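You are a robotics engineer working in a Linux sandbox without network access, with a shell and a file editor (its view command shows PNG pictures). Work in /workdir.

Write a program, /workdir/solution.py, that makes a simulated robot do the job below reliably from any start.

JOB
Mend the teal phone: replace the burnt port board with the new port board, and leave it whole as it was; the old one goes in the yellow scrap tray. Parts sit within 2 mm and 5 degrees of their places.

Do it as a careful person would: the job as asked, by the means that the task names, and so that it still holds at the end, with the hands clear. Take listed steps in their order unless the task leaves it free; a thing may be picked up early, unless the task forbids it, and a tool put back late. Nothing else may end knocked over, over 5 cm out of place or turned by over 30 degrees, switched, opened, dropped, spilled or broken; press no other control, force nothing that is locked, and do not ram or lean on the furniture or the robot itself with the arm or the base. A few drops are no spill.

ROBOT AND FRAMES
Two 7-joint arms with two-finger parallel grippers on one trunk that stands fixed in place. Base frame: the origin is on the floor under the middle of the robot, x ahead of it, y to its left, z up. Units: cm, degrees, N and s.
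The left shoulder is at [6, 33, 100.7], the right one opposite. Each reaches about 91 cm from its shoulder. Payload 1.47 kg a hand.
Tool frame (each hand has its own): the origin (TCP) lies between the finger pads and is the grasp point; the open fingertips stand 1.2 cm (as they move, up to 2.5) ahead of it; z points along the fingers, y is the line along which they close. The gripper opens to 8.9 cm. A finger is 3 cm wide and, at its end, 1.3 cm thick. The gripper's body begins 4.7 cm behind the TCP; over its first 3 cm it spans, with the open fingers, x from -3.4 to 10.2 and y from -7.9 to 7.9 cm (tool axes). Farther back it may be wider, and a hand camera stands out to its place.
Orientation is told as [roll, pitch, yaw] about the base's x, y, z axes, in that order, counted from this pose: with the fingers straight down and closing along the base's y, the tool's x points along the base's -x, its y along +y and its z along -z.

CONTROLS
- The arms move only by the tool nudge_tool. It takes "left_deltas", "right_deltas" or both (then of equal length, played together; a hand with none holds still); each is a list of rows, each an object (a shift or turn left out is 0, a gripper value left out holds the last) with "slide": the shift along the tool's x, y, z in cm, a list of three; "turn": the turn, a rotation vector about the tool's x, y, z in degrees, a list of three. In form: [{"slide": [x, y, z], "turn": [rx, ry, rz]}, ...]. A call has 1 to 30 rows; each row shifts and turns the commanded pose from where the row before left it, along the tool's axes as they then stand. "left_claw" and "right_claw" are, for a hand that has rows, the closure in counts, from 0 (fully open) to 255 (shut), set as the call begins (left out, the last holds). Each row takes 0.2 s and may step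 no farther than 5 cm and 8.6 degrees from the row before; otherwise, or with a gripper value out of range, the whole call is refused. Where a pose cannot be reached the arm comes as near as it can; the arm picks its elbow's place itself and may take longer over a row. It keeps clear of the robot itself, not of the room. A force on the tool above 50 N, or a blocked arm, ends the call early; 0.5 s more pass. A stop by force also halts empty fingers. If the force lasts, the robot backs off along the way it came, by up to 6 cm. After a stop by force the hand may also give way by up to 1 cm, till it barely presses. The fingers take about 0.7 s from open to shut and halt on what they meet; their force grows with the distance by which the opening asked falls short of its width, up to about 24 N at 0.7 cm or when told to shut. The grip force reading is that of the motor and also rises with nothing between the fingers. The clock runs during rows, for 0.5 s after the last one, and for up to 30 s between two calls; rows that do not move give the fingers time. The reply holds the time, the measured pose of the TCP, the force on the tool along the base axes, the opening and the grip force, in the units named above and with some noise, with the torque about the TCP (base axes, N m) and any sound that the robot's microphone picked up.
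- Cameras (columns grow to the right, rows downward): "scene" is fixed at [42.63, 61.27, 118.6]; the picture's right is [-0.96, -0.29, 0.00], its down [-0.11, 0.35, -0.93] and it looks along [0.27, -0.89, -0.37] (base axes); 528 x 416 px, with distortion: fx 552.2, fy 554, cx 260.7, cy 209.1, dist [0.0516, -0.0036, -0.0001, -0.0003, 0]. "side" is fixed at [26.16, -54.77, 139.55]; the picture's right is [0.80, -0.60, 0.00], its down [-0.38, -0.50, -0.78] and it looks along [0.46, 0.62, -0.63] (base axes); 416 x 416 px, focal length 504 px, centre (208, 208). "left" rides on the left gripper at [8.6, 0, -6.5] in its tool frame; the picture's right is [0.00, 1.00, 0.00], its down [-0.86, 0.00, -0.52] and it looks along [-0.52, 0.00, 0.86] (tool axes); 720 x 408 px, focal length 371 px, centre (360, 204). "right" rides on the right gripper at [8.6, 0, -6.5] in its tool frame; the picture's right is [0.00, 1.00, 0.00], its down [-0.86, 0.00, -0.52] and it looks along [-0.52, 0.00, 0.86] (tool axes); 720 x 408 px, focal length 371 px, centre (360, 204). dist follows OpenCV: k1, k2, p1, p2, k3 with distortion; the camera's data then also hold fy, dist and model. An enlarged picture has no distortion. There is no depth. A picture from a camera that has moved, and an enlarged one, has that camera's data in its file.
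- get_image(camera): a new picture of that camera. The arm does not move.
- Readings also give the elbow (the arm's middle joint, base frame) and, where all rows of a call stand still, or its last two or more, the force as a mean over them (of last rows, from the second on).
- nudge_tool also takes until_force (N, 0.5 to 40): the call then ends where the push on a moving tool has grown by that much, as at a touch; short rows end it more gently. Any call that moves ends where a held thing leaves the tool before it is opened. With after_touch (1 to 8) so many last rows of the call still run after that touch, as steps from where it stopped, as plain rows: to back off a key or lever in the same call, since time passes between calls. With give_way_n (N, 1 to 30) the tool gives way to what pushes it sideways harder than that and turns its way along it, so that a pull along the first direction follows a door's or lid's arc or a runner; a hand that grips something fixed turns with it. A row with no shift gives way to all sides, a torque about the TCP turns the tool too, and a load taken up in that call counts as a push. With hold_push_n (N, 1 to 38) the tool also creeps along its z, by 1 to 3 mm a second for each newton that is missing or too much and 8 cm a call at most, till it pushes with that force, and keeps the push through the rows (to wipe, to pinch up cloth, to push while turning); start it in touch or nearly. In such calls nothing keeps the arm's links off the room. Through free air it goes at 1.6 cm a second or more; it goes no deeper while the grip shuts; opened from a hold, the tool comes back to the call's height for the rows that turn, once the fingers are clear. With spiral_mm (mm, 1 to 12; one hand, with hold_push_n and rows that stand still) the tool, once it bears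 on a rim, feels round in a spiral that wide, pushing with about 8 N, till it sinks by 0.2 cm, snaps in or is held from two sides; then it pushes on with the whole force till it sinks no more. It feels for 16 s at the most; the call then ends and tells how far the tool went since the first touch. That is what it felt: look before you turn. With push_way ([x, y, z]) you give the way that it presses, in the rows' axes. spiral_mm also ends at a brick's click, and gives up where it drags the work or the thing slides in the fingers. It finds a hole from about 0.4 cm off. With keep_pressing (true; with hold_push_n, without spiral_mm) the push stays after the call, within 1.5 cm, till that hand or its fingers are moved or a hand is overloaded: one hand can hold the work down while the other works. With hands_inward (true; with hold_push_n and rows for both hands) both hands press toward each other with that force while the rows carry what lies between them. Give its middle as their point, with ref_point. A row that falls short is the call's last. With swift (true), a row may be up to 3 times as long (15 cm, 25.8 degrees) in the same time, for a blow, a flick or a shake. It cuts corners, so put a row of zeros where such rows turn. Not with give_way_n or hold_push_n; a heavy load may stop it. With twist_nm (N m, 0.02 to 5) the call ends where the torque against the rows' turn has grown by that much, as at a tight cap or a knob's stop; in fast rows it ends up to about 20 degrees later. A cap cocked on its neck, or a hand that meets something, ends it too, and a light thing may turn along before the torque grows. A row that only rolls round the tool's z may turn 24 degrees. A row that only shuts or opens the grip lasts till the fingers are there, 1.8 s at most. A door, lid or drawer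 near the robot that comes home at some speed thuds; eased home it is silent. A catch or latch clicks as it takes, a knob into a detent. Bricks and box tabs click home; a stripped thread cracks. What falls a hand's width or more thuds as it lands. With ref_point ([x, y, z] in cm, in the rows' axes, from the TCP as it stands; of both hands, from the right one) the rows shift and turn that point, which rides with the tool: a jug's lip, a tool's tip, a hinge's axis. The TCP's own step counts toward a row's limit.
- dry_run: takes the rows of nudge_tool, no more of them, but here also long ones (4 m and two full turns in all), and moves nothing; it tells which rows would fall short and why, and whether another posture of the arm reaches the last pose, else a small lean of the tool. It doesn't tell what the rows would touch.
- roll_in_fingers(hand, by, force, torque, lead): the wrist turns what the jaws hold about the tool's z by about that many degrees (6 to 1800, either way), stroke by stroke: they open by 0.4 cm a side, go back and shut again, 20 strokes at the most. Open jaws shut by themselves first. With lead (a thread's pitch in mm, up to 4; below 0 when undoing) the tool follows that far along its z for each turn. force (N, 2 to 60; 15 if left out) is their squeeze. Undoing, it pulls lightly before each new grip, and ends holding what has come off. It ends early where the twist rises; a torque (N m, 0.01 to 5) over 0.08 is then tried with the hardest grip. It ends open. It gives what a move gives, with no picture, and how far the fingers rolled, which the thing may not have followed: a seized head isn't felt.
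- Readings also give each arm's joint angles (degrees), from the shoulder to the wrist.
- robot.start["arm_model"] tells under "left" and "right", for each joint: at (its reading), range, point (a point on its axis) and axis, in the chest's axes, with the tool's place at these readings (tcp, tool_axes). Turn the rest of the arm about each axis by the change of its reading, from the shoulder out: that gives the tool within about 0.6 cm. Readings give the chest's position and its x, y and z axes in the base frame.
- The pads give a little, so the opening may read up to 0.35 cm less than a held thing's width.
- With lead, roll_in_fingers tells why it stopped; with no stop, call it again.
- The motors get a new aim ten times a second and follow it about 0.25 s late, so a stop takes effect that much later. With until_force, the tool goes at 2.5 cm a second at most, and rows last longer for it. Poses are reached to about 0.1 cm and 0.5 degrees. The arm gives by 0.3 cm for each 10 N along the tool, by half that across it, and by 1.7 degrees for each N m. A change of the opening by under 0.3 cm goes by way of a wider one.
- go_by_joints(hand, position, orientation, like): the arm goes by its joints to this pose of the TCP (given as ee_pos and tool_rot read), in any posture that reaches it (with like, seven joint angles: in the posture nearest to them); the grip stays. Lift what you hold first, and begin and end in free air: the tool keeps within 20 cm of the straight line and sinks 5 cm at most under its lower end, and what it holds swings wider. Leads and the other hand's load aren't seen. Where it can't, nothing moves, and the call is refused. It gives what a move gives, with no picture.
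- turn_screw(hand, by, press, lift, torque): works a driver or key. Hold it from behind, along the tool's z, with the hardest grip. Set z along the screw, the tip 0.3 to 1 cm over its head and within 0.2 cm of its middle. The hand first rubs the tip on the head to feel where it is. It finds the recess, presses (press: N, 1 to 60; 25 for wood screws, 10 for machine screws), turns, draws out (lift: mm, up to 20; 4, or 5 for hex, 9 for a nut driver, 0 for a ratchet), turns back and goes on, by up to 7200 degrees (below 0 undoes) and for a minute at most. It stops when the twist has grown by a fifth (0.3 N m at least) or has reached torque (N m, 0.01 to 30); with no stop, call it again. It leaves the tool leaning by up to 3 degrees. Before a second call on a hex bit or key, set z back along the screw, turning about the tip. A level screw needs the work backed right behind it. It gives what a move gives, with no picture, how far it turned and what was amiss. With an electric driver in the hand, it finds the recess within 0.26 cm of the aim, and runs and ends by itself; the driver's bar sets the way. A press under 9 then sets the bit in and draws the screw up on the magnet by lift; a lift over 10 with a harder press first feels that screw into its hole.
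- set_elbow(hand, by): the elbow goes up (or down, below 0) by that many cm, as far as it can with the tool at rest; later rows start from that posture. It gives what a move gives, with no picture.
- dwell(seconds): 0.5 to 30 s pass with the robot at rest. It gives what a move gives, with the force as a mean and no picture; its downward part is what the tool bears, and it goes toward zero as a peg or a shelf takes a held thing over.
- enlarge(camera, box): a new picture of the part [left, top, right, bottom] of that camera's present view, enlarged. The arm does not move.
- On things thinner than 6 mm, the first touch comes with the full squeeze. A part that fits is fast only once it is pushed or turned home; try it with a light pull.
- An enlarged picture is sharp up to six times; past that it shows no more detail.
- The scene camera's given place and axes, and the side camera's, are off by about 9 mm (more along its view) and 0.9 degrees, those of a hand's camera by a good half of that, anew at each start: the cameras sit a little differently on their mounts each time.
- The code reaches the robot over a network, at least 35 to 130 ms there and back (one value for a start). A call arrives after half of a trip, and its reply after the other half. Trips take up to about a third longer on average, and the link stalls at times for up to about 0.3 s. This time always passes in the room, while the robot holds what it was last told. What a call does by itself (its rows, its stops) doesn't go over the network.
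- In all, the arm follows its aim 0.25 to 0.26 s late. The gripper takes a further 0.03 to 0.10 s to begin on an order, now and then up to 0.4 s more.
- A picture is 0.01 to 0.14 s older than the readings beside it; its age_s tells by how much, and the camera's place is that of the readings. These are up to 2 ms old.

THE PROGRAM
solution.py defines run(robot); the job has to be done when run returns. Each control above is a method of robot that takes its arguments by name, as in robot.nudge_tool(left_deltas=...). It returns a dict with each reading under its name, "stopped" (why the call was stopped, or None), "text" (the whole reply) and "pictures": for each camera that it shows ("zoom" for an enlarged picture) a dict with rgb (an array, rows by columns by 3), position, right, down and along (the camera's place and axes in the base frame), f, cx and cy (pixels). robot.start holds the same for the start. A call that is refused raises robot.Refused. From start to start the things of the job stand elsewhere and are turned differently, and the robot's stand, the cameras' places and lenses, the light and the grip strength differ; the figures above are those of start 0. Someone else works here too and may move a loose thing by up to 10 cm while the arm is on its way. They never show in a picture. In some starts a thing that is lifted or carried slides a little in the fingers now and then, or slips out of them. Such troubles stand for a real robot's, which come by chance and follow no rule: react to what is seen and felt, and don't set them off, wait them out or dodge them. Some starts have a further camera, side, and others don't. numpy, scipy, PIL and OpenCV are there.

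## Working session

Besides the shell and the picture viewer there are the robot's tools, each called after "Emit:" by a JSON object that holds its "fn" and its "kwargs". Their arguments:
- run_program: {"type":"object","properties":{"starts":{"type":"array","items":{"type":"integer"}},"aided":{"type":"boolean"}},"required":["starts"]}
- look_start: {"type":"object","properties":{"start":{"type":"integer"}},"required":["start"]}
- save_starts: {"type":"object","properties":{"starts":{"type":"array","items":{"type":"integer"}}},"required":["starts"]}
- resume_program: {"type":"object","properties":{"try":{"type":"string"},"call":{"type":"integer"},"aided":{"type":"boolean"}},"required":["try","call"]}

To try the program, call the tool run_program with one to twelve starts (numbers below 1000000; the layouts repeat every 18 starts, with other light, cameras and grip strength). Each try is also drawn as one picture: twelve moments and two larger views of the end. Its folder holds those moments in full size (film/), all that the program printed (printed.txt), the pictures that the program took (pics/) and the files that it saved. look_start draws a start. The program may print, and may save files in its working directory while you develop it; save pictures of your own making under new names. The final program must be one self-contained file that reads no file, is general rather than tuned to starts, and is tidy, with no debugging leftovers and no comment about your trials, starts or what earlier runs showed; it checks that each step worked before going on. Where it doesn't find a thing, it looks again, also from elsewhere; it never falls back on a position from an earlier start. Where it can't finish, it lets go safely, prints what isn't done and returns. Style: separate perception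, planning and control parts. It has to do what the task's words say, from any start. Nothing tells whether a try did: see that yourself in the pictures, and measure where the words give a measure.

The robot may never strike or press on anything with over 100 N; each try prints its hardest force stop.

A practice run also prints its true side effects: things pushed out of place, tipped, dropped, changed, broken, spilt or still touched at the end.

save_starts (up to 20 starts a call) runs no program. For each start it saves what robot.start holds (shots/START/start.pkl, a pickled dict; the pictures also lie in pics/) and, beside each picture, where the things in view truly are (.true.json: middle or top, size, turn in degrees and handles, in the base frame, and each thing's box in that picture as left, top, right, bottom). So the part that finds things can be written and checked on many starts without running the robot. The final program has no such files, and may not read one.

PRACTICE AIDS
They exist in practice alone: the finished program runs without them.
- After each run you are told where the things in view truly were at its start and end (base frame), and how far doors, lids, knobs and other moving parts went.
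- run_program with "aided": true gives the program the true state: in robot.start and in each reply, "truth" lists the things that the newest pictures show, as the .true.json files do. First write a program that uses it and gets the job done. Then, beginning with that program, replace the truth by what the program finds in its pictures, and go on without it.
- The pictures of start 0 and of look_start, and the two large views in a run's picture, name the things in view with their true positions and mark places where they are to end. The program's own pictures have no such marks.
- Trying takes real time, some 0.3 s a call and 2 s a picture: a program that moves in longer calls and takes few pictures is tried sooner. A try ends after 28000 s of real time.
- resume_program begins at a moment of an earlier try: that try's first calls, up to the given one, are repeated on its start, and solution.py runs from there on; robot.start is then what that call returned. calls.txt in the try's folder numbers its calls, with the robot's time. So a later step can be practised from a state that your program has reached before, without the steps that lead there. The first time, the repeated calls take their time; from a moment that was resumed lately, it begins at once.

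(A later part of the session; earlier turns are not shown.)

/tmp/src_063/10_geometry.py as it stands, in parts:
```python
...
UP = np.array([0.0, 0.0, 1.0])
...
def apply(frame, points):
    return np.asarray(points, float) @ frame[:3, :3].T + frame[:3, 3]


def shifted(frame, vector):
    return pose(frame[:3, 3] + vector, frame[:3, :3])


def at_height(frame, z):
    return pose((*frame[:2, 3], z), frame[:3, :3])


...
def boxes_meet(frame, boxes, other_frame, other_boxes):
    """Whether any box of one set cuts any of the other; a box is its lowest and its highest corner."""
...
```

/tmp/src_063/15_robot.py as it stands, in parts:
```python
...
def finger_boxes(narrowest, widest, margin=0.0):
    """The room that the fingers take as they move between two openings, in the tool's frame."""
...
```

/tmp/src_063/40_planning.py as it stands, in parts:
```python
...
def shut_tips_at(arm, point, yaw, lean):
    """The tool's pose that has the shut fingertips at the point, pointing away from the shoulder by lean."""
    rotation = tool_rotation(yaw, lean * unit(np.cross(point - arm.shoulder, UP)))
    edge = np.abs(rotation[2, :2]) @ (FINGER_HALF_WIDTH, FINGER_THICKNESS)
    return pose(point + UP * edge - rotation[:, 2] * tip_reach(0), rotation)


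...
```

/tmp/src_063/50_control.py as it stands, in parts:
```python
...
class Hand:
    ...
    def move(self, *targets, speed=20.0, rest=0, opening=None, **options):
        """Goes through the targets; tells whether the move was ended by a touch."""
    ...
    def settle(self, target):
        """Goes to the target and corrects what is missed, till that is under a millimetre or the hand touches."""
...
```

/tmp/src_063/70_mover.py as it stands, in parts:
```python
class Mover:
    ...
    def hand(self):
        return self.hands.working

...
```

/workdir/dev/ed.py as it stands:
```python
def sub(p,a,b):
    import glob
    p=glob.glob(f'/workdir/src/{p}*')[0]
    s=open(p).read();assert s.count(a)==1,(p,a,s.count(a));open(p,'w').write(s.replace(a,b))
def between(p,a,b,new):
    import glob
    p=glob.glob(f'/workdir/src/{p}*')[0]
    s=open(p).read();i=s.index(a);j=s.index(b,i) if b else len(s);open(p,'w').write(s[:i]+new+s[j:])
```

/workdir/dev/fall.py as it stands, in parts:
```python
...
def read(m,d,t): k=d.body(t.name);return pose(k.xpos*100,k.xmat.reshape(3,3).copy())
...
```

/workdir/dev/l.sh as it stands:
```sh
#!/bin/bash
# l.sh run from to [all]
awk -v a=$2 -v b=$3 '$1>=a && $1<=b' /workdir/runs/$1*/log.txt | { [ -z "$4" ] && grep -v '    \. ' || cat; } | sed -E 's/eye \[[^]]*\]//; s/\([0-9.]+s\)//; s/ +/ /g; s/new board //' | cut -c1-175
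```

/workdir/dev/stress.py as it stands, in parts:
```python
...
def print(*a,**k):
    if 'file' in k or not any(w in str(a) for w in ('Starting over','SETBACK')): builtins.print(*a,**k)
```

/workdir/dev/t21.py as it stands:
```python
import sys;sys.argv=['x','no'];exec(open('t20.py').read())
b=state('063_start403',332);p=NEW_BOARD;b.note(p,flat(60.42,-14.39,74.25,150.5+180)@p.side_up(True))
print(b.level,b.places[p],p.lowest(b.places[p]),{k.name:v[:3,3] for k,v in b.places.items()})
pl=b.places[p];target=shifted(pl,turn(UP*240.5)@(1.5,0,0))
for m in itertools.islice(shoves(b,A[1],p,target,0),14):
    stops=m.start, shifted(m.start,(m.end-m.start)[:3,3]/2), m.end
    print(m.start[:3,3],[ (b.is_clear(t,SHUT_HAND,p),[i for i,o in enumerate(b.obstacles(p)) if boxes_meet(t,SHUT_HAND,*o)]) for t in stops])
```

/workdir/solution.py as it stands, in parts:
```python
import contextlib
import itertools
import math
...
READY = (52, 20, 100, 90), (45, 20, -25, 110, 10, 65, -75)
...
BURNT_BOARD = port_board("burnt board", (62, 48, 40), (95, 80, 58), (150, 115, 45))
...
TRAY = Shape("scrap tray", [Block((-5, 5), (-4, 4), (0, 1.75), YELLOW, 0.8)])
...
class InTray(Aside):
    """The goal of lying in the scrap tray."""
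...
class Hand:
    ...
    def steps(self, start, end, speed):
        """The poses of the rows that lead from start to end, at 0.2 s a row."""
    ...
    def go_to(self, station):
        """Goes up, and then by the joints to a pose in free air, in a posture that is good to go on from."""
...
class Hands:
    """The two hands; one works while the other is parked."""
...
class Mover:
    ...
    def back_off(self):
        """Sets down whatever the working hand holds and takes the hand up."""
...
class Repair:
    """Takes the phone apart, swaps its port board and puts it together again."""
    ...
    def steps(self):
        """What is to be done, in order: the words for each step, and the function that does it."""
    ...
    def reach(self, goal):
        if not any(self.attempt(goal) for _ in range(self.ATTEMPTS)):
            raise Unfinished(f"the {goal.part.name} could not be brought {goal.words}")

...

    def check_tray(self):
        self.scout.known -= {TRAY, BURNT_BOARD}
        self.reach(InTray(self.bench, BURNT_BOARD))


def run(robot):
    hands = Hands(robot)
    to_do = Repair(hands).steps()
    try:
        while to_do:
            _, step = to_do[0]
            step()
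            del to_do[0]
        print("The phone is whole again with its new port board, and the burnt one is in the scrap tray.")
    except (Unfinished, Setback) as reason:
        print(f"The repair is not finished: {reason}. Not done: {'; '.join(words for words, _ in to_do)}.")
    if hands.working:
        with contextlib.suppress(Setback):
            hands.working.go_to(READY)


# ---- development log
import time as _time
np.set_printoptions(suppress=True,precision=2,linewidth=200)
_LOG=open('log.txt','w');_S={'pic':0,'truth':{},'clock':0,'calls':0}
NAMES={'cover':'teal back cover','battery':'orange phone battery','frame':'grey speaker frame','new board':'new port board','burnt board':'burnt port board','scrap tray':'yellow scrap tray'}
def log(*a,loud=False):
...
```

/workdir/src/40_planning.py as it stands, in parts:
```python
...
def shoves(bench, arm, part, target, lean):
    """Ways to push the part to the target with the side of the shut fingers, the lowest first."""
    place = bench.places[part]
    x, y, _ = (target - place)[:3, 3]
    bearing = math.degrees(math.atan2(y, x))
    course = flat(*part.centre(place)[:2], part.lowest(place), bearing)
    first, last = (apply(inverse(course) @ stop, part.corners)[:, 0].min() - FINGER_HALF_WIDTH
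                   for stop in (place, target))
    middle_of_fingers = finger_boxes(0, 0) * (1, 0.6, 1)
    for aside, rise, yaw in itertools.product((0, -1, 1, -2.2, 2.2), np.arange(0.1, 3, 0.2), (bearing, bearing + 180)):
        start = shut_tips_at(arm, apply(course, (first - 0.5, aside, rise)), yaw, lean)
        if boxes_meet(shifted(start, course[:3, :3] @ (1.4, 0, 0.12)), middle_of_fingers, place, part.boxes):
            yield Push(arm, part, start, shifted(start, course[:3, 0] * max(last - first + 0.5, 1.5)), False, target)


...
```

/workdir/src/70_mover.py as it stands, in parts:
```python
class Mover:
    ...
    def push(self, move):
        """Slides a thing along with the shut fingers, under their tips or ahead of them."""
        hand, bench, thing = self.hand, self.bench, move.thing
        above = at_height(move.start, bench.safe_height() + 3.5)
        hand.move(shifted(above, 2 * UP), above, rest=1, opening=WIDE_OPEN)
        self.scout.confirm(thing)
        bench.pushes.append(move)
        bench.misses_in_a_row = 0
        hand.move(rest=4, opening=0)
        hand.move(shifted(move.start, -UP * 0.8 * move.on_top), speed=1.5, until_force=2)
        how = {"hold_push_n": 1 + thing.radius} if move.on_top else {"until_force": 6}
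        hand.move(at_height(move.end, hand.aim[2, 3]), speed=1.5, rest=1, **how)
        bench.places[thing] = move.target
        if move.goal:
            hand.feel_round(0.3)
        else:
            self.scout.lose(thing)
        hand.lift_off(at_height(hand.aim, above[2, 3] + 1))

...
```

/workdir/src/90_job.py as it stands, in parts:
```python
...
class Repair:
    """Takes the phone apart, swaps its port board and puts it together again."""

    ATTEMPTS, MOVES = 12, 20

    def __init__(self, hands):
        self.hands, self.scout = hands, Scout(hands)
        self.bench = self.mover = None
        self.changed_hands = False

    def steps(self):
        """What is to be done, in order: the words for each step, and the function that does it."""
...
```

```bash
cd /workdir; cat dev/ed.py; cat dev/stress.py; python - <<'E'
import sys;sys.path.insert(0,'dev');from ed import *
sub('40','''    middle_of_fingers = finger_boxes(0, 0) * (1, 0.6, 1)
    for aside, rise, yaw in itertools.product((0, -1, 1, -2.2, 2.2), np.arange(0.1, 3, 0.2), (bearing, bearing + 180)):
        start = shut_tips_at(arm, apply(course, (first - 0.5, aside, rise)), yaw, lean)
        if boxes_meet(shifted(start, course[:3, :3] @ (1.4, 0, 0.12)), middle_of_fingers, place, part.boxes):
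''','''    middle_of_fingers, rises = finger_boxes(0, 0) * (1, 0.6, 1), np.r_[0.1, 0.2, 0.3:3:0.2]
    for aside, rise, yaw in itertools.product((0, -1, 1, -2.2, 2.2), rises, (bearing, bearing + 180)):
        start = shut_tips_at(arm, apply(course, (first - 0.5, aside, rise)), yaw, lean)
        if boxes_meet(shifted(start, course[:3, :3] @ (1.4, 0, 0.18)), middle_of_fingers, place, part.boxes):
''')
sub('70','''        hand.move(shifted(move.start, -UP * 0.8 * move.on_top), speed=1.5, until_force=2)
        how = {"hold_push_n": 1 + thing.radius} if move.on_top else {"until_force": 6}
        hand.move(at_height(move.end, hand.aim[2, 3]), speed=1.5, rest=1, **how)
''','''        if move.on_top:
            hand.move(shifted(move.start, -UP * 0.8), speed=1.5, until_force=2)
            how = {"hold_push_n": 1 + thing.radius}
        else:
            hand.settle(move.start, force=2)
            how = {"until_force": 6}
        hand.move(at_height(move.end, hand.aim[2, 3]), speed=1.5, rest=1, **how)
''')
sub('90','ATTEMPTS, MOVES = 12, 20','ATTEMPTS, MOVES = 12, 30')
E
grep -n "def settle" -A10 src/50_control.py
```

```text
def sub(p,a,b):
    import glob
    p=glob.glob(f'/workdir/src/{p}*')[0]
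    s=open(p).read();assert s.count(a)==1,(p,a,s.count(a));open(p,'w').write(s.replace(a,b))
def between(p,a,b,new):
    import glob
    p=glob.glob(f'/workdir/src/{p}*')[0]
    s=open(p).read();i=s.index(a);j=s.index(b,i) if b else len(s);open(p,'w').write(s[:i]+new+s[j:])
# ---- development only: lets go of every part once on each of its ways
_carry,_transfer,_done=Mover.carry,Mover.transfer,set()
def _tf(s,move):
    s.key=(move.thing.name,type(move.goal).__name__)
    return _transfer(s,move)
def _cy(s,part,grip,end):
    R=_S.setdefault('rng',np.random.default_rng(int(abs(s.bench.phone[:3,3].sum())*1e6)))
    if s.key in _done or s.key[1]=='NoneType' or (part.radius>3 and s.key[1]=='Aside' and (part.name,'InSeat') in _done) or R.random()>P_DROP.get(part.name,.6):
        _done.add(s.key);return _carry(s,part,grip,end)
    _done.add(s.key);h=s.hand
    first,last=(overhead(s.bench,part,grip,t) for t in (h.aim,end))
    h.move(first,speed=3)
    path=h.steps(first,last,7);k=int(R.integers(0,len(path)))
    h.move(path[k],speed=14)
    w=h.held_width;h.held_width=None;h.move(*path[k:k+3],speed=14,opening=w+1.5)
    log('DROP',*s.key,ps(path[k]@grip.in_hand))
    raise Setback('x')
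Mover.transfer,Mover.carry=_tf,_cy
P_DROP={'new board':1,'burnt board':1}
import builtins
def print(*a,**k):
    if 'file' in k or not any(w in str(a) for w in ('Starting over','SETBACK')): builtins.print(*a,**k)
101:    def settle(self, target):
102-        """Goes to the target and corrects what is missed, till that is under a millimetre or the hand touches."""
103-        for _ in range(6):
104-            if self.move(target, speed=1.5, until_force=4):
105-                return
106-            miss = difference(target, self.pose)
107-            if norm(miss[:2]) < 0.065 and abs(miss[2]) < 0.08 and norm(miss[3:]) < 0.7:
108-                return
109-            self.trust_reading(0.55)
110-
111-    def lift_off(self, *targets):
```

```bash
cd /workdir; sed -i 's/hand.settle(move.start, force=2)/hand.settle(move.start)/' src/70_mover.py; cd dev; python t21.py | tail -6; python t20.py show; cd ..; dev/full.sh dev/stress.py; awk 'length>120' src/*.py
```

```text
[ 61.445 -10.547  76.9  ] [(False, [0]), (False, [0]), (False, [0])]
[ 61.445 -10.547  76.9  ] [(False, [0]), (False, [0]), (False, [0])]
[ 63.186 -11.532  76.8  ] [(True, []), (False, [5]), (False, [5])]
[ 63.186 -11.532  76.8  ] [(True, []), (False, [5]), (False, [5])]
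[ 63.186 -11.532  76.9  ] [(True, []), (True, []), (True, [])]
[ 63.186 -11.532  76.9  ] [(True, []), (True, []), (True, [])]
209 <class 'x.Push'> 4.53512716293335
212 <class 'x.Push'> 8.34410047531128
```

Emit:
{"fn": "run_program", "kwargs": {"starts": [500,501,502,503,504,505,506,507,508,509,510,511]}}

```text
start 500: the program ran to its end; ended at 621 s after 411 calls; force stops 0; side effects: none; picture: runs/064_start500/film.png
truly, at the start (base frame, cm): new port board middle [59.0, -26.9, 75.6], turned -17.0 degrees; teal back cover middle [58.0, -4.0, 76.8], turned -90.0 degrees; scrap top [67.8, -3.8, 74.6], turned 142.0 degrees; board rest middle [59.0, -26.9, 74.8], turned -107.0 degrees; yellow scrap tray middle [67.8, -3.8, 75.1], turned 142.0 degrees; orange phone middle [54.0, -46.0, 74.6], turned -86.0 degrees
truly, at the end (base frame, cm): new port board middle [58.0, 1.0, 76.6], turned -90.0 degrees; teal back cover middle [58.0, -4.0, 76.8], turned -90.0 degrees; burnt port board middle [67.7, -3.9, 74.8], turned -83.0 degrees; scrap top [67.8, -3.8, 74.6], turned 142.0 degrees; board rest middle [59.0, -26.9, 74.8], turned -107.0 degrees; yellow scrap tray middle [67.8, -3.8, 75.1], turned 142.0 degrees; orange phone middle [54.0, -46.0, 74.6], turned -86.0 degrees; new phone screen middle [69.0, -47.0, 75.6], turned 90.0 degrees; screen rest middle [69.0, -47.0, 74.8], turned -90.0 degrees; phone leaflet middle [89.5, -2.4, 87.3], turned -90.0 degrees
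The phone is whole again with its new port board, and the burnt one is in the scrap tray.
621 END real 494 cpu 43

start 501: the program ran to its end; ended at 732 s after 471 calls; force stops 0; side effects: none; picture: runs/064_start501/film.png
truly, at the start (base frame, cm): new port board middle [55.6, -3.9, 75.6], turned -27.0 degrees; teal back cover middle [58.0, 11.0, 76.8], turned -90.0 degrees; burnt port board middle [58.0, 16.0, 76.6], turned -90.0 degrees; scrap top [70.5, -8.0, 74.6], turned -90.0 degrees; board rest middle [55.6, -3.9, 74.8], turned -117.0 degrees; orange phone middle [54.0, -31.0, 74.6], turned -86.0 degrees; yellow scrap tray middle [70.5, -8.0, 75.1], turned -90.0 degrees; new phone screen middle [69.0, -32.0, 75.6], turned 90.0 degrees; screen rest middle [69.0, -32.0, 74.8], turned -90.0 degrees
truly, at the end (base frame, cm): new port board middle [58.0, 16.0, 76.6], turned -90.0 degrees; grey speaker frame middle [58.0, 11.0, 76.7], turned -90.0 degrees; orange phone battery middle [58.0, 11.4, 76.8], turned -90.0 degrees; teal back cover middle [58.0, 11.0, 76.8], turned -90.0 degrees; burnt port board middle [70.5, -8.0, 74.8], turned -90.0 degrees; scrap top [70.5, -8.0, 74.6], turned -90.0 degrees; board rest middle [55.6, -3.9, 74.8], turned -117.0 degrees; orange phone middle [54.0, -31.0, 74.6], turned -86.0 degrees; screen press middle [57.5, -51.0, 76.5], turned -90.0 degrees; phone leaflet middle [89.3, 10.3, 87.3], turned -91.0 degrees; yellow scrap tray middle [70.5, -8.0, 75.1], turned -90.0 degrees
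The phone is whole again with its new port board, and the burnt one is in the scrap tray.
732 END real 578 cpu 41

start 502: the program ran to its end; ended at 722 s after 433 calls; force stops 0; side effects: none; picture: runs/064_start502/film.png
truly, at the start (base frame, cm): new port board middle [60.9, -20.7, 75.6], turned 12.0 degrees; teal back cover middle [63.0, 1.0, 76.8], turned -90.0 degrees; burnt port board middle [63.0, 6.0, 76.6], turned -90.0 degrees; scrap top [75.5, -18.0, 74.6], turned -90.0 degrees; board rest middle [60.9, -20.7, 74.8], turned -78.0 degrees; orange phone middle [59.0, -41.0, 74.6], turned -86.0 degrees
truly, at the end (base frame, cm): new port board middle [63.0, 5.9, 76.6], turned -90.0 degrees; grey speaker frame middle [63.0, 1.0, 76.7], turned -90.0 degrees; orange phone battery middle [63.0, 1.4, 76.8], turned -90.0 degrees; teal back cover middle [63.0, 1.0, 76.8], turned -90.0 degrees; burnt port board middle [75.5, -18.0, 74.8], turned -135.0 degrees; scrap top [75.5, -18.0, 74.6], turned -90.0 degrees; board rest middle [60.9, -20.7, 74.8], turned -78.0 degrees; orange phone middle [59.0, -41.0, 74.6], turned -86.0 degrees; yellow scrap tray middle [75.5, -18.0, 75.1], turned -90.0 degrees; new phone screen middle [74.0, -42.0, 75.6], turned 90.0 degrees; screen rest middle [74.0, -42.0, 74.8], turned -90.0 degrees
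The phone is whole again with its new port board, and the burnt one is in the scrap tray.
722 END real 562 cpu 57

start 503: the program ran to its end; ended at 743 s after 476 calls; force stops 0; side effects: none; picture: runs/064_start503/film.png
truly, at the start (base frame, cm): new port board middle [60.8, -6.7, 75.6], turned -32.0 degrees; teal back cover middle [63.0, 11.0, 76.8], turned -90.0 degrees; scrap top [72.0, 12.3, 74.6], turned -107.0 degrees; board rest middle [60.8, -6.7, 74.8], turned -122.0 degrees; orange phone middle [59.0, -31.0, 74.6], turned -86.0 degrees; yellow scrap tray middle [72.0, 12.3, 75.1], turned -107.0 degrees; new phone screen middle [74.0, -32.0, 75.6], turned 90.0 degrees; screen rest middle [74.0, -32.0, 74.8], turned -90.0 degrees; phone leaflet middle [94.3, 17.5, 87.3], turned -90.0 degrees
truly, at the end (base frame, cm): new port board middle [63.0, 16.0, 76.6], turned -89.0 degrees; grey speaker frame middle [63.0, 11.0, 76.7], turned -90.0 degrees; orange phone battery middle [63.0, 11.4, 76.8], turned -90.0 degrees; teal back cover middle [63.0, 11.0, 76.8], turned -90.0 degrees; burnt port board middle [72.0, 12.3, 74.8], turned -107.0 degrees; scrap top [72.0, 12.3, 74.6], turned -107.0 degrees; yellow scrap tray middle [72.0, 12.3, 75.1], turned -107.0 degrees; board rest middle [60.8, -6.7, 74.8], turned -122.0 degrees; orange phone middle [59.0, -31.0, 74.6], turned -86.0 degrees; screen press middle [62.5, -51.0, 76.5], turned -90.0 degrees
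The phone is whole again with its new port board, and the burnt one is in the scrap tray.
743 END real 604 cpu 52

start 504: the program ran to its end; ended at 1408 s after 860 calls; force stops 0; side effects: none; picture: runs/064_start504/film.png
truly, at the start (base frame, cm): new port board middle [69.6, -25.6, 75.6], turned 27.0 degrees; teal back cover middle [63.0, -4.0, 76.8], turned -90.0 degrees; scrap top [72.3, 1.7, 74.6], turned -1.0 degrees; yellow scrap tray middle [72.3, 1.7, 75.1], turned -1.0 degrees
truly, at the end (base frame, cm): new port board middle [63.0, 1.0, 76.6], turned -90.0 degrees; teal back cover middle [63.0, -4.0, 76.8], turned -90.0 degrees; burnt port board middle [69.4, 1.4, 75.5], turned -91.0 degrees; scrap top [72.3, 1.7, 74.6], turned -1.0 degrees; board rest middle [69.6, -25.6, 74.8], turned -63.0 degrees; orange phone middle [59.0, -46.0, 74.6], turned -86.0 degrees; yellow scrap tray middle [72.3, 1.7, 75.1], turned -1.0 degrees; new phone screen middle [74.0, -47.0, 75.6], turned 90.0 degrees; screen rest middle [74.0, -47.0, 74.8], turned -90.0 degrees
The phone is whole again with its new port board, and the burnt one is in the scrap tray.
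1408 END real 1092 cpu 120

start 505: the program ran to its end; ended at 669 s after 441 calls; force stops 0; side effects: none; picture: runs/064_start505/film.png
truly, at the start (base frame, cm): new port board middle [53.3, -13.3, 75.6], turned -11.0 degrees; teal back cover middle [58.0, 6.0, 76.8], turned -90.0 degrees; scrap top [63.7, -7.1, 74.6], turned 43.0 degrees; orange phone middle [54.0, -36.0, 74.6], turned -86.0 degrees; board rest middle [53.3, -13.3, 74.8], turned -101.0 degrees; new phone screen middle [69.0, -37.0, 75.6], turned 90.0 degrees; screen rest middle [69.0, -37.0, 74.8], turned -90.0 degrees; yellow scrap tray middle [63.7, -7.1, 75.1], turned 43.0 degrees; screen carton middle [90.0, -25.0, 77.0], turned -88.0 degrees; screen press middle [57.5, -56.0, 76.5], turned -90.0 degrees; clear press plate middle [72.3, -58.0, 76.0], turned -90.0 degrees
truly, at the end (base frame, cm): new port board middle [58.0, 11.0, 76.6], turned -90.0 degrees; grey speaker frame middle [58.0, 6.0, 76.7], turned -90.0 degrees; orange phone battery middle [58.0, 6.4, 76.8], turned -90.0 degrees; teal back cover middle [58.0, 6.0, 76.8], turned -90.0 degrees; burnt port board middle [63.7, -7.1, 74.8], turned -91.0 degrees; scrap top [63.7, -7.1, 74.6], turned 43.0 degrees; orange phone middle [54.0, -36.0, 74.6], turned -86.0 degrees; yellow scrap tray middle [63.7, -7.1, 75.1], turned 43.0 degrees; screen press middle [57.5, -56.0, 76.5], turned -90.0 degrees; board rest middle [53.3, -13.3, 74.8], turned -101.0 degrees; phone leaflet middle [89.2, 5.4, 87.3], turned -90.0 degrees; new phone screen middle [69.0, -37.0, 75.6], turned 90.0 degrees
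The phone is whole again with its new port board, and the burnt one is in the scrap tray.
669 END real 539 cpu 44

start 506: the program ran to its end; ended at 1013 s after 639 calls; force stops 0; side effects: none; picture: runs/064_start506/film.png
truly, at the start (base frame, cm): new port board middle [52.7, -10.6, 75.6], turned 7.0 degrees; teal back cover middle [53.0, 6.0, 76.8], turned -90.0 degrees; burnt port board middle [53.0, 11.0, 76.6], turned -90.0 degrees; scrap top [65.5, -13.0, 74.6], turned -90.0 degrees; board rest middle [52.7, -10.6, 74.8], turned -83.0 degrees; orange phone middle [49.0, -36.0, 74.6], turned -86.0 degrees; yellow scrap tray middle [65.5, -13.0, 75.1], turned -90.0 degrees; new phone screen middle [64.0, -37.0, 75.6], turned 90.0 degrees; screen rest middle [64.0, -37.0, 74.8], turned -90.0 degrees
truly, at the end (base frame, cm): new port board middle [53.0, 10.9, 76.6], turned -90.0 degrees; grey speaker frame middle [53.0, 6.0, 76.7], turned -90.0 degrees; teal back cover middle [53.0, 6.0, 76.8], turned -90.0 degrees; burnt port board middle [65.4, -13.0, 74.8], turned -90.0 degrees; scrap top [65.5, -13.0, 74.6], turned -90.0 degrees; orange phone middle [49.0, -36.0, 74.6], turned -86.0 degrees; screen press middle [52.5, -56.0, 76.5], turned -90.0 degrees; phone leaflet middle [85.1, 6.0, 87.3], turned -90.0 degrees; board rest middle [52.7, -10.6, 74.8], turned -83.0 degrees; new phone screen middle [64.0, -37.0, 75.6], turned 90.0 degrees; screen rest middle [64.0, -37.0, 74.8], turned -90.0 degrees; yellow scrap tray middle [65.5, -13.0, 75.1], turned -90.0 degrees
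The phone is whole again with its new port board, and the burnt one is in the scrap tray.
1013 END real 832 cpu 103

start 507: the program ran to its end; ended at 796 s after 484 calls; force stops 0; side effects: none; picture: runs/064_start507/film.png
truly, at the start (base frame, cm): new port board middle [63.6, -13.1, 75.6], turned -7.0 degrees; teal back cover middle [68.0, 6.0, 76.8], turned -90.0 degrees; scrap top [73.5, -8.8, 74.6], turned -148.0 degrees; board rest middle [63.6, -13.1, 74.8], turned -97.0 degrees; yellow scrap tray middle [73.5, -8.8, 75.1], turned -148.0 degrees; orange phone middle [64.0, -36.0, 74.6], turned -86.0 degrees
truly, at the end (base frame, cm): new port board middle [68.0, 11.0, 76.6], turned -90.0 degrees; grey speaker frame middle [68.0, 6.0, 76.7], turned -90.0 degrees; teal back cover middle [68.0, 6.0, 76.8], turned -90.0 degrees; burnt port board middle [73.0, -8.2, 74.8], turned -103.0 degrees; scrap top [73.5, -8.8, 74.6], turned -148.0 degrees; orange phone middle [64.0, -36.0, 74.6], turned -86.0 degrees; board rest middle [63.6, -13.1, 74.8], turned -97.0 degrees; yellow scrap tray middle [73.5, -8.8, 75.1], turned -148.0 degrees
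The phone is whole again with its new port board, and the burnt one is in the scrap tray.
796 END real 683 cpu 102

start 508: the program ran to its end; ended at 882 s after 567 calls; force stops 0; side effects: none; picture: runs/064_start508/film.png
truly, at the start (base frame, cm): new port board middle [66.8, 0.6, 75.6], turned -7.0 degrees; teal back cover middle [68.0, 16.0, 76.8], turned -90.0 degrees; scrap top [77.8, 17.9, 74.6], turned 98.0 degrees; board rest middle [66.8, 0.6, 74.8], turned -97.0 degrees; orange phone middle [64.0, -26.0, 74.6], turned -86.0 degrees; yellow scrap tray middle [77.8, 17.9, 75.1], turned 98.0 degrees
truly, at the end (base frame, cm): new port board middle [68.0, 21.0, 76.6], turned -90.0 degrees; teal back cover middle [68.0, 16.0, 76.8], turned -90.0 degrees; burnt port board middle [76.6, 18.5, 74.8], turned -82.0 degrees; scrap top [77.8, 17.9, 74.6], turned 98.0 degrees; board rest middle [66.8, 0.6, 74.8], turned -97.0 degrees; yellow scrap tray middle [77.8, 17.9, 75.1], turned 98.0 degrees; screen press middle [67.5, -46.0, 76.5], turned -90.0 degrees; orange phone middle [64.0, -26.0, 74.6], turned -86.0 degrees
The phone is whole again with its new port board, and the burnt one is in the scrap tray.
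882 END real 726 cpu 71

start 509: the program ran to its end; ended at 811 s after 501 calls; force stops 0; side effects: none; picture: runs/064_start509/film.png
truly, at the start (base frame, cm): new port board middle [62.2, -13.7, 75.6], turned 25.0 degrees; teal back cover middle [68.0, 6.0, 76.8], turned -90.0 degrees; scrap top [72.7, -10.1, 74.6], turned 97.0 degrees; board rest middle [62.2, -13.7, 74.8], turned -65.0 degrees; yellow scrap tray middle [72.7, -10.1, 75.1], turned 97.0 degrees; orange phone middle [64.0, -36.0, 74.6], turned -86.0 degrees
truly, at the end (base frame, cm): new port board middle [68.0, 11.0, 76.6], turned -90.0 degrees; grey speaker frame middle [68.0, 6.0, 76.7], turned -90.0 degrees; orange phone battery middle [68.0, 6.4, 76.8], turned -90.0 degrees; teal back cover middle [68.0, 6.0, 76.8], turned -90.0 degrees; burnt port board middle [72.8, -10.5, 74.8], turned -82.0 degrees; scrap top [72.8, -10.6, 74.6], turned 97.0 degrees; orange phone middle [64.0, -36.0, 74.6], turned -86.0 degrees; board rest middle [62.2, -13.7, 74.8], turned -65.0 degrees; yellow scrap tray middle [72.8, -10.6, 75.1], turned 97.0 degrees
The phone is whole again with its new port board, and the burnt one is in the scrap tray.
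811 END real 652 cpu 65

start 510: the program ran to its end; ended at 902 s after 576 calls; force stops 0; side effects: none; picture: runs/064_start510/film.png
truly, at the start (base frame, cm): new port board middle [61.0, -20.4, 75.6], turned 23.0 degrees; teal back cover middle [68.0, 1.0, 76.8], turned -90.0 degrees; scrap top [74.6, -12.2, 74.6], turned -158.0 degrees; board rest middle [61.0, -20.4, 74.8], turned -67.0 degrees; orange phone middle [64.0, -41.0, 74.6], turned -86.0 degrees; yellow scrap tray middle [74.6, -12.2, 75.1], turned -158.0 degrees; new phone screen middle [79.0, -42.0, 75.6], turned 90.0 degrees; screen rest middle [79.0, -42.0, 74.8], turned -90.0 degrees
truly, at the end (base frame, cm): new port board middle [68.0, 6.0, 76.6], turned -90.0 degrees; grey speaker frame middle [68.0, 1.0, 76.7], turned -90.0 degrees; orange phone battery middle [68.0, 1.4, 76.8], turned -90.0 degrees; teal back cover middle [68.0, 1.0, 76.8], turned -90.0 degrees; burnt port board middle [74.5, -12.1, 74.8], turned -68.0 degrees; scrap top [74.6, -12.2, 74.6], turned -158.0 degrees; board rest middle [61.0, -20.4, 74.8], turned -67.0 degrees; yellow scrap tray middle [74.6, -12.2, 75.1], turned -158.0 degrees; orange phone middle [64.0, -41.0, 74.6], turned -86.0 degrees; new phone screen middle [79.0, -42.0, 75.6], turned 90.0 degrees; screen rest middle [79.0, -42.0, 74.8], turned -90.0 degrees
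The phone is whole again with its new port board, and the burnt one is in the scrap tray.
902 END real 708 cpu 56

start 511: the program ran to its end; ended at 756 s after 485 calls; force stops 0; side effects: none; picture: runs/064_start511/film.png
truly, at the start (base frame, cm): new port board middle [65.5, -31.4, 75.6], turned -12.0 degrees; teal back cover middle [58.0, -4.0, 76.8], turned -90.0 degrees; scrap top [65.2, -18.1, 74.6], turned 34.0 degrees; orange phone middle [54.0, -46.0, 74.6], turned -86.0 degrees; yellow scrap tray middle [65.2, -18.1, 75.1], turned 34.0 degrees; board rest middle [65.5, -31.4, 74.8], turned -102.0 degrees
truly, at the end (base frame, cm): new port board middle [58.0, 0.9, 76.6], turned -90.0 degrees; grey speaker frame middle [58.0, -4.0, 76.7], turned -90.0 degrees; orange phone battery middle [58.0, -3.6, 76.8], turned -90.0 degrees; teal back cover middle [58.0, -4.0, 76.8], turned -90.0 degrees; burnt port board middle [65.2, -18.0, 74.8], turned -101.0 degrees; scrap top [65.2, -18.1, 74.6], turned 34.0 degrees; yellow scrap tray middle [65.2, -18.1, 75.1], turned 34.0 degrees; board rest middle [65.5, -31.4, 74.8], turned -102.0 degrees; orange phone middle [54.0, -46.0, 74.6], turned -86.0 degrees; new phone screen middle [69.0, -47.0, 75.6], turned 90.0 degrees; screen rest middle [69.0, -47.0, 74.8], turned -90.0 degrees; phone leaflet middle [89.6, -2.9, 87.3], turned -90.0 degrees
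The phone is whole again with its new port board, and the burnt one is in the scrap tray.
756 END real 623 cpu 53
```

```bash
cd /workdir; dev/l.sh 064_start504 0 1500 | grep -e DROP -e DONE -e 'burnt' -e SETB| cut -c1-170 | head -60; ls runs/064_start504/pics/*.png | grep -v /000_ | wc -l
```

```text
 56.3 c33 p11 DROP cover Aside [64.01 -4.87 77.58] y-90.0 t0.0
 56.3 c33 p11 SETBACK in advance x
 124.6 c75 p25 advance DONE cover Aside 
 144.0 c85 p27 SETBACK in advance the part slipped out of the fingers
 207.6 c128 p41 advance DONE battery Aside 
 225.8 c139 p43 DROP frame Aside [61.29 4.19 77.36] y-90.0 t0.0
 225.8 c139 p43 SETBACK in advance x
 274.8 c169 p54 SETBACK in advance the part slipped out of the fingers
 418.1 c256 p92 advance DONE frame Aside 
 418.1 c256 p92 plan_move burnt board InTray InTray right w1.6 cost 9 tool [63.04 1. 79.06] yaw -180 lean [-0. -7.] -> [70.81 1.77 74.58] y-91.5 t0.0 
 431.7 c264 p92 DROP burnt board InTray [66.9 1.39 77.31] y-90.8 t0.0
 431.7 c264 p92 SETBACK in advance x
 443.9 c275 p97 scan burnt board 4 0.44 [69.53 1.38 74.61] y90.0 t180.0 | 0.13 [60.78 -2.31 76.76] y0.0 t180.0 | 0.11 [60.78 -4.84 76.76] y0.0 t180.0 
 452.7 c281 p100 identify burnt board q0.81 [69.32 1.36 75.39] y-92.3 t22.5 
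 452.7 c281 p100 advance DONE burnt board InTray 
 479.0 c296 p104 DROP InSeat [65.32 -8.32 77.31] y-49.0 t0.0
 479.0 c296 p104 SETBACK in advance x
 488.6 c303 p107 identify burnt board q0.82 [69.31 1.37 75.38] y-92.5 t22.8 
 546.9 c335 p121 identify burnt board q0.84 [69.3 1.35 75.32] y-92.0 t22.3 
 620.1 c378 p136 advance DONE InSeat [ 0.05 -0.01 0.05 0. 0. 0.1 ] 
 643.1 c393 p140 DROP frame InSeat [61.24 2.51 77.36] y-90.0 t0.0
 643.1 c393 p140 SETBACK in advance x
 807.4 c490 p181 advance DONE frame Aside 
 817.2 c496 p184 identify burnt board q0.85 [69.32 1.36 75.34] y-90.8 t22.1 
 826.3 c502 p187 advance DONE InSeat [ 0.02 -0.01 0.03 -0. -0. 0.17] 
 858.9 c520 p193 identify burnt board q0.82 [69.31 1.33 75.35] y-92.2 t22.2 
 898.2 c545 p202 SETBACK in advance the part slipped out of the fingers
1009.4 c613 p230 advance DONE frame Aside 
1017.2 c619 p233 identify burnt board q0.80 [69.33 1.34 75.29] y-92.1 t21.8 
1025.9 c625 p236 advance DONE InSeat [ 0.01 -0.02 0.03 0. -0. -0.14] 
1056.8 c646 p240 advance DONE frame InSeat [ 0.03 -0.01 0.06 0. -0. -0.08] 
1085.2 c668 p244 DROP battery InSeat [66.63 -7.28 77.52] y-90.0 t0.0
1085.2 c668 p244 SETBACK in advance x
1096.0 c675 p247 identify burnt board q0.83 [69.33 1.35 75.34] y-90.6 t22.1 
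1140.4 c702 p258 SETBACK in advance the part slipped out of the fingers
1149.5 c709 p261 identify burnt board q0.85 [69.34 1.34 75.35] y-92.1 t22.4 
1205.3 c741 p275 identify burnt board q0.82 [69.34 1.37 75.35] y-92.0 t22.5 
1301.2 c793 p290 advance DONE battery InSeat [ 0.04 -0.02 0.04 0. 0. -0.04] 
1327.5 c809 p294 DROP cover InSeat [ 61.95 -10.74 77.58] y-90.0 t0.0
1327.5 c809 p294 SETBACK in advance x
1337.8 c816 p297 identify burnt board q0.78 [69.35 1.34 75.28] y-92.3 t22.0 
1384.3 c846 p306 advance DONE cover InSeat [-0.01 -0.02 0.03 0. 0. 0.09] 
1403.6 c858 p312 identify burnt board q0.83 [69.33 1.35 75.26] y-92.1 t21.9 
1403.6 c858 p312 advance DONE burnt board InTray 
312
```

View /workdir/runs/064_start504/film.png

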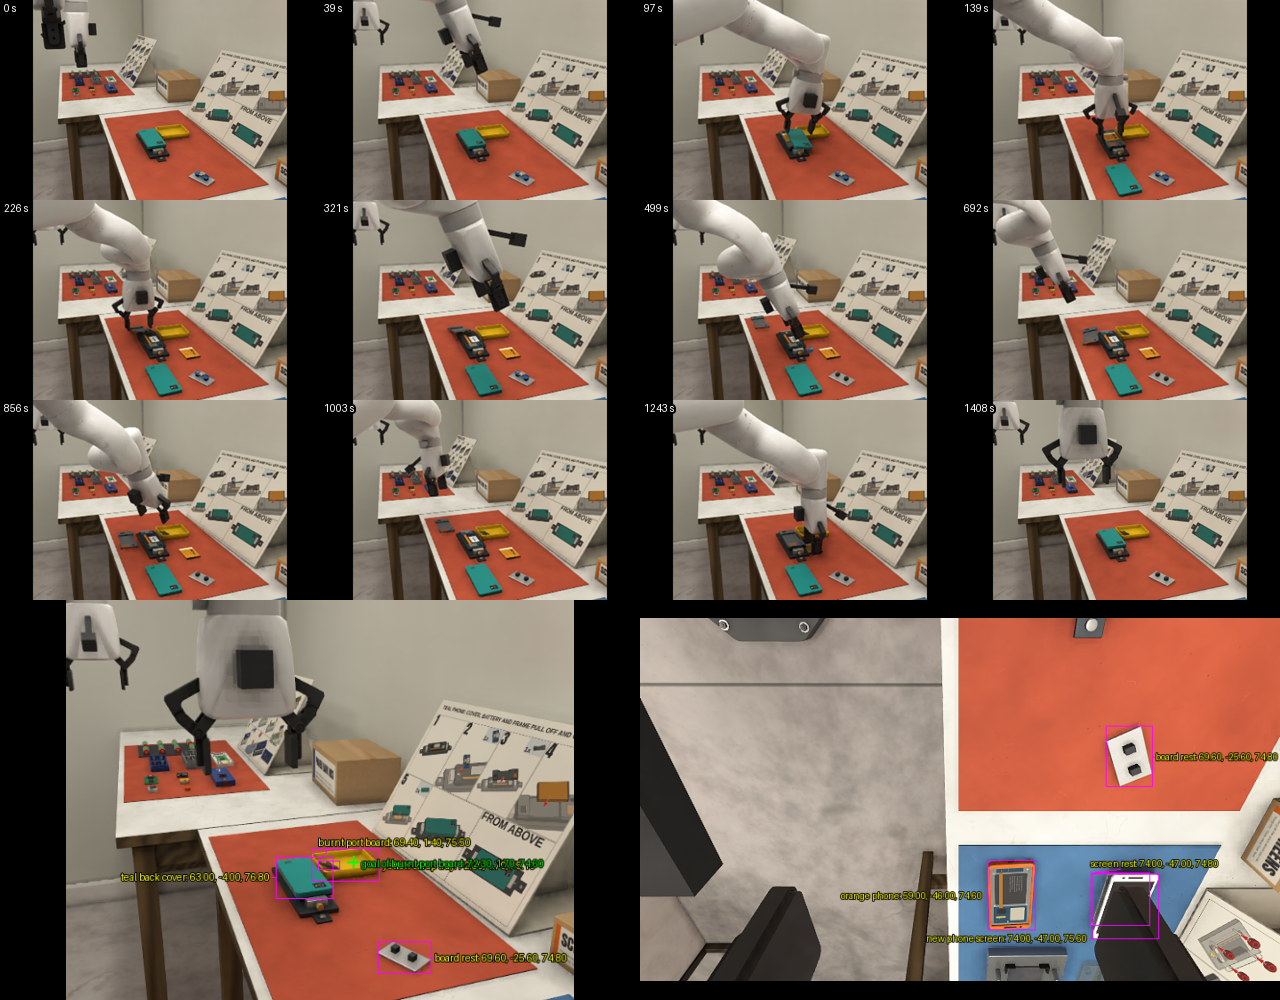

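```bash
cd /workdir; python - <<'E'
import sys;sys.path.insert(0,'dev');from ed import *
sub('10','''import contextlib
''','''"""Replaces the burnt port board of the teal phone with the new one, and puts the old one in the scrap tray.

Perception fits block models of the things to the hand cameras' pictures. Planning picks the next move of a part
toward its goal: an arm, a grip and a place, or a push where no grip fits. Control makes that move by touch.
After every move the part is looked at again, so a slip or a thing that was moved only leads to another move.
"""

import contextlib
''')
between('90','    def check_tray(self):',None,'''    def check_tray(self):
        self.scout.known -= {TRAY, BURNT_BOARD}
        self.reach(InTray(self.bench, BURNT_BOARD))

    def withdraw(self):
        """Sets down anything that is still held, and takes the working hand clear."""
        if hand := self.hands.working:
            if hand.held_width:
                self.mover.back_off()
            hand.go_to(READY)


def run(robot):
    repair = Repair(Hands(robot))
    to_do = repair.steps()
    try:
        while to_do:
            _, step = to_do[0]
            step()
            del to_do[0]
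        print("The phone is whole again with its new port board, and the burnt one is in the scrap tray.")
    except (Unfinished, Setback, robot.Refused) as reason:
        print(f"The repair is not finished: {reason}. Not done: {'; '.join(words for words, _ in to_do)}.")
    with contextlib.suppress(Setback, robot.Refused):
        repair.withdraw()
''')
E
cat src/*.py > solution.py; awk 'length>120' solution.py; wc solution.py
python - <<'E'
import ast,re,collections
s=open('/workdir/solution.py').read();t=ast.parse(s)
words=collections.Counter(re.findall(r'[A-Za-z_]\w*',s))
names=set()
for n in ast.walk(t):
    if isinstance(n,(ast.FunctionDef,ast.ClassDef)): names.add(n.name)
    if isinstance(n,ast.Name) and isinstance(n.ctx,ast.Store): names.add(n.id)
    if isinstance(n,ast.Attribute) and isinstance(n.ctx,ast.Store): names.add(n.attr)
    if isinstance(n,ast.alias): names.add(n.asname or n.name)
print('once:',[n for n in names if words[n]<2])
for f in ast.walk(t):
    if isinstance(f,ast.FunctionDef):
        st={n.id for n in ast.walk(f) if isinstance(n,ast.Name) and isinstance(n.ctx,ast.Store)}|{a.arg for a in f.args.args}
        ld={n.id for n in ast.walk(f) if isinstance(n,ast.Name) and isinstance(n.ctx,ast.Load)}
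        if u:=st-ld-{'_','self'}: print(f.name,u)
E
grep -n -i -E 'open\(|pickle|truth|debug|trial|todo|print\(' solution.py; grep -n '#' solution.py | grep -v '===='
```

```text
 1643  9662 80813 solution.py
once: ['run']
targets {'arms'}
targets {'arms'}
1449:        for trial, force in enumerate(self.SNAP_FORCES):
1453:            if part in (NEW_BOARD, BATTERY) or trial:
1600:            print(f"Starting over with the {goal.part.name}: {setback}.")
1639:        print("The phone is whole again with its new port board, and the burnt one is in the scrap tray.")
1641:        print(f"The repair is not finished: {reason}. Not done: {'; '.join(words for words, _ in to_do)}.")
20:# Geometry: poses are 4 x 4 matrices, in cm and degrees
133:# The robot's build
145:# Poses in free air for the left hand, mirrored for the right: x, y, z and yaw, and the joint angles to be near.
194:# What the things look like
353:# The opened phone in its holder, in the frame of the cover as it sits on the phone.
374:# Perception
537:        # From below a part shows little but its outline, and that fits it the right way up as well.
641:# Planning
1055:    # The part has to jut out past the fingertips, though not so far that only its end is held.
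1093:# Control
1273:    # Distance, yaw, slant and line of sight; they differ widely so that every error of the mount shows.
1530:# The job
```

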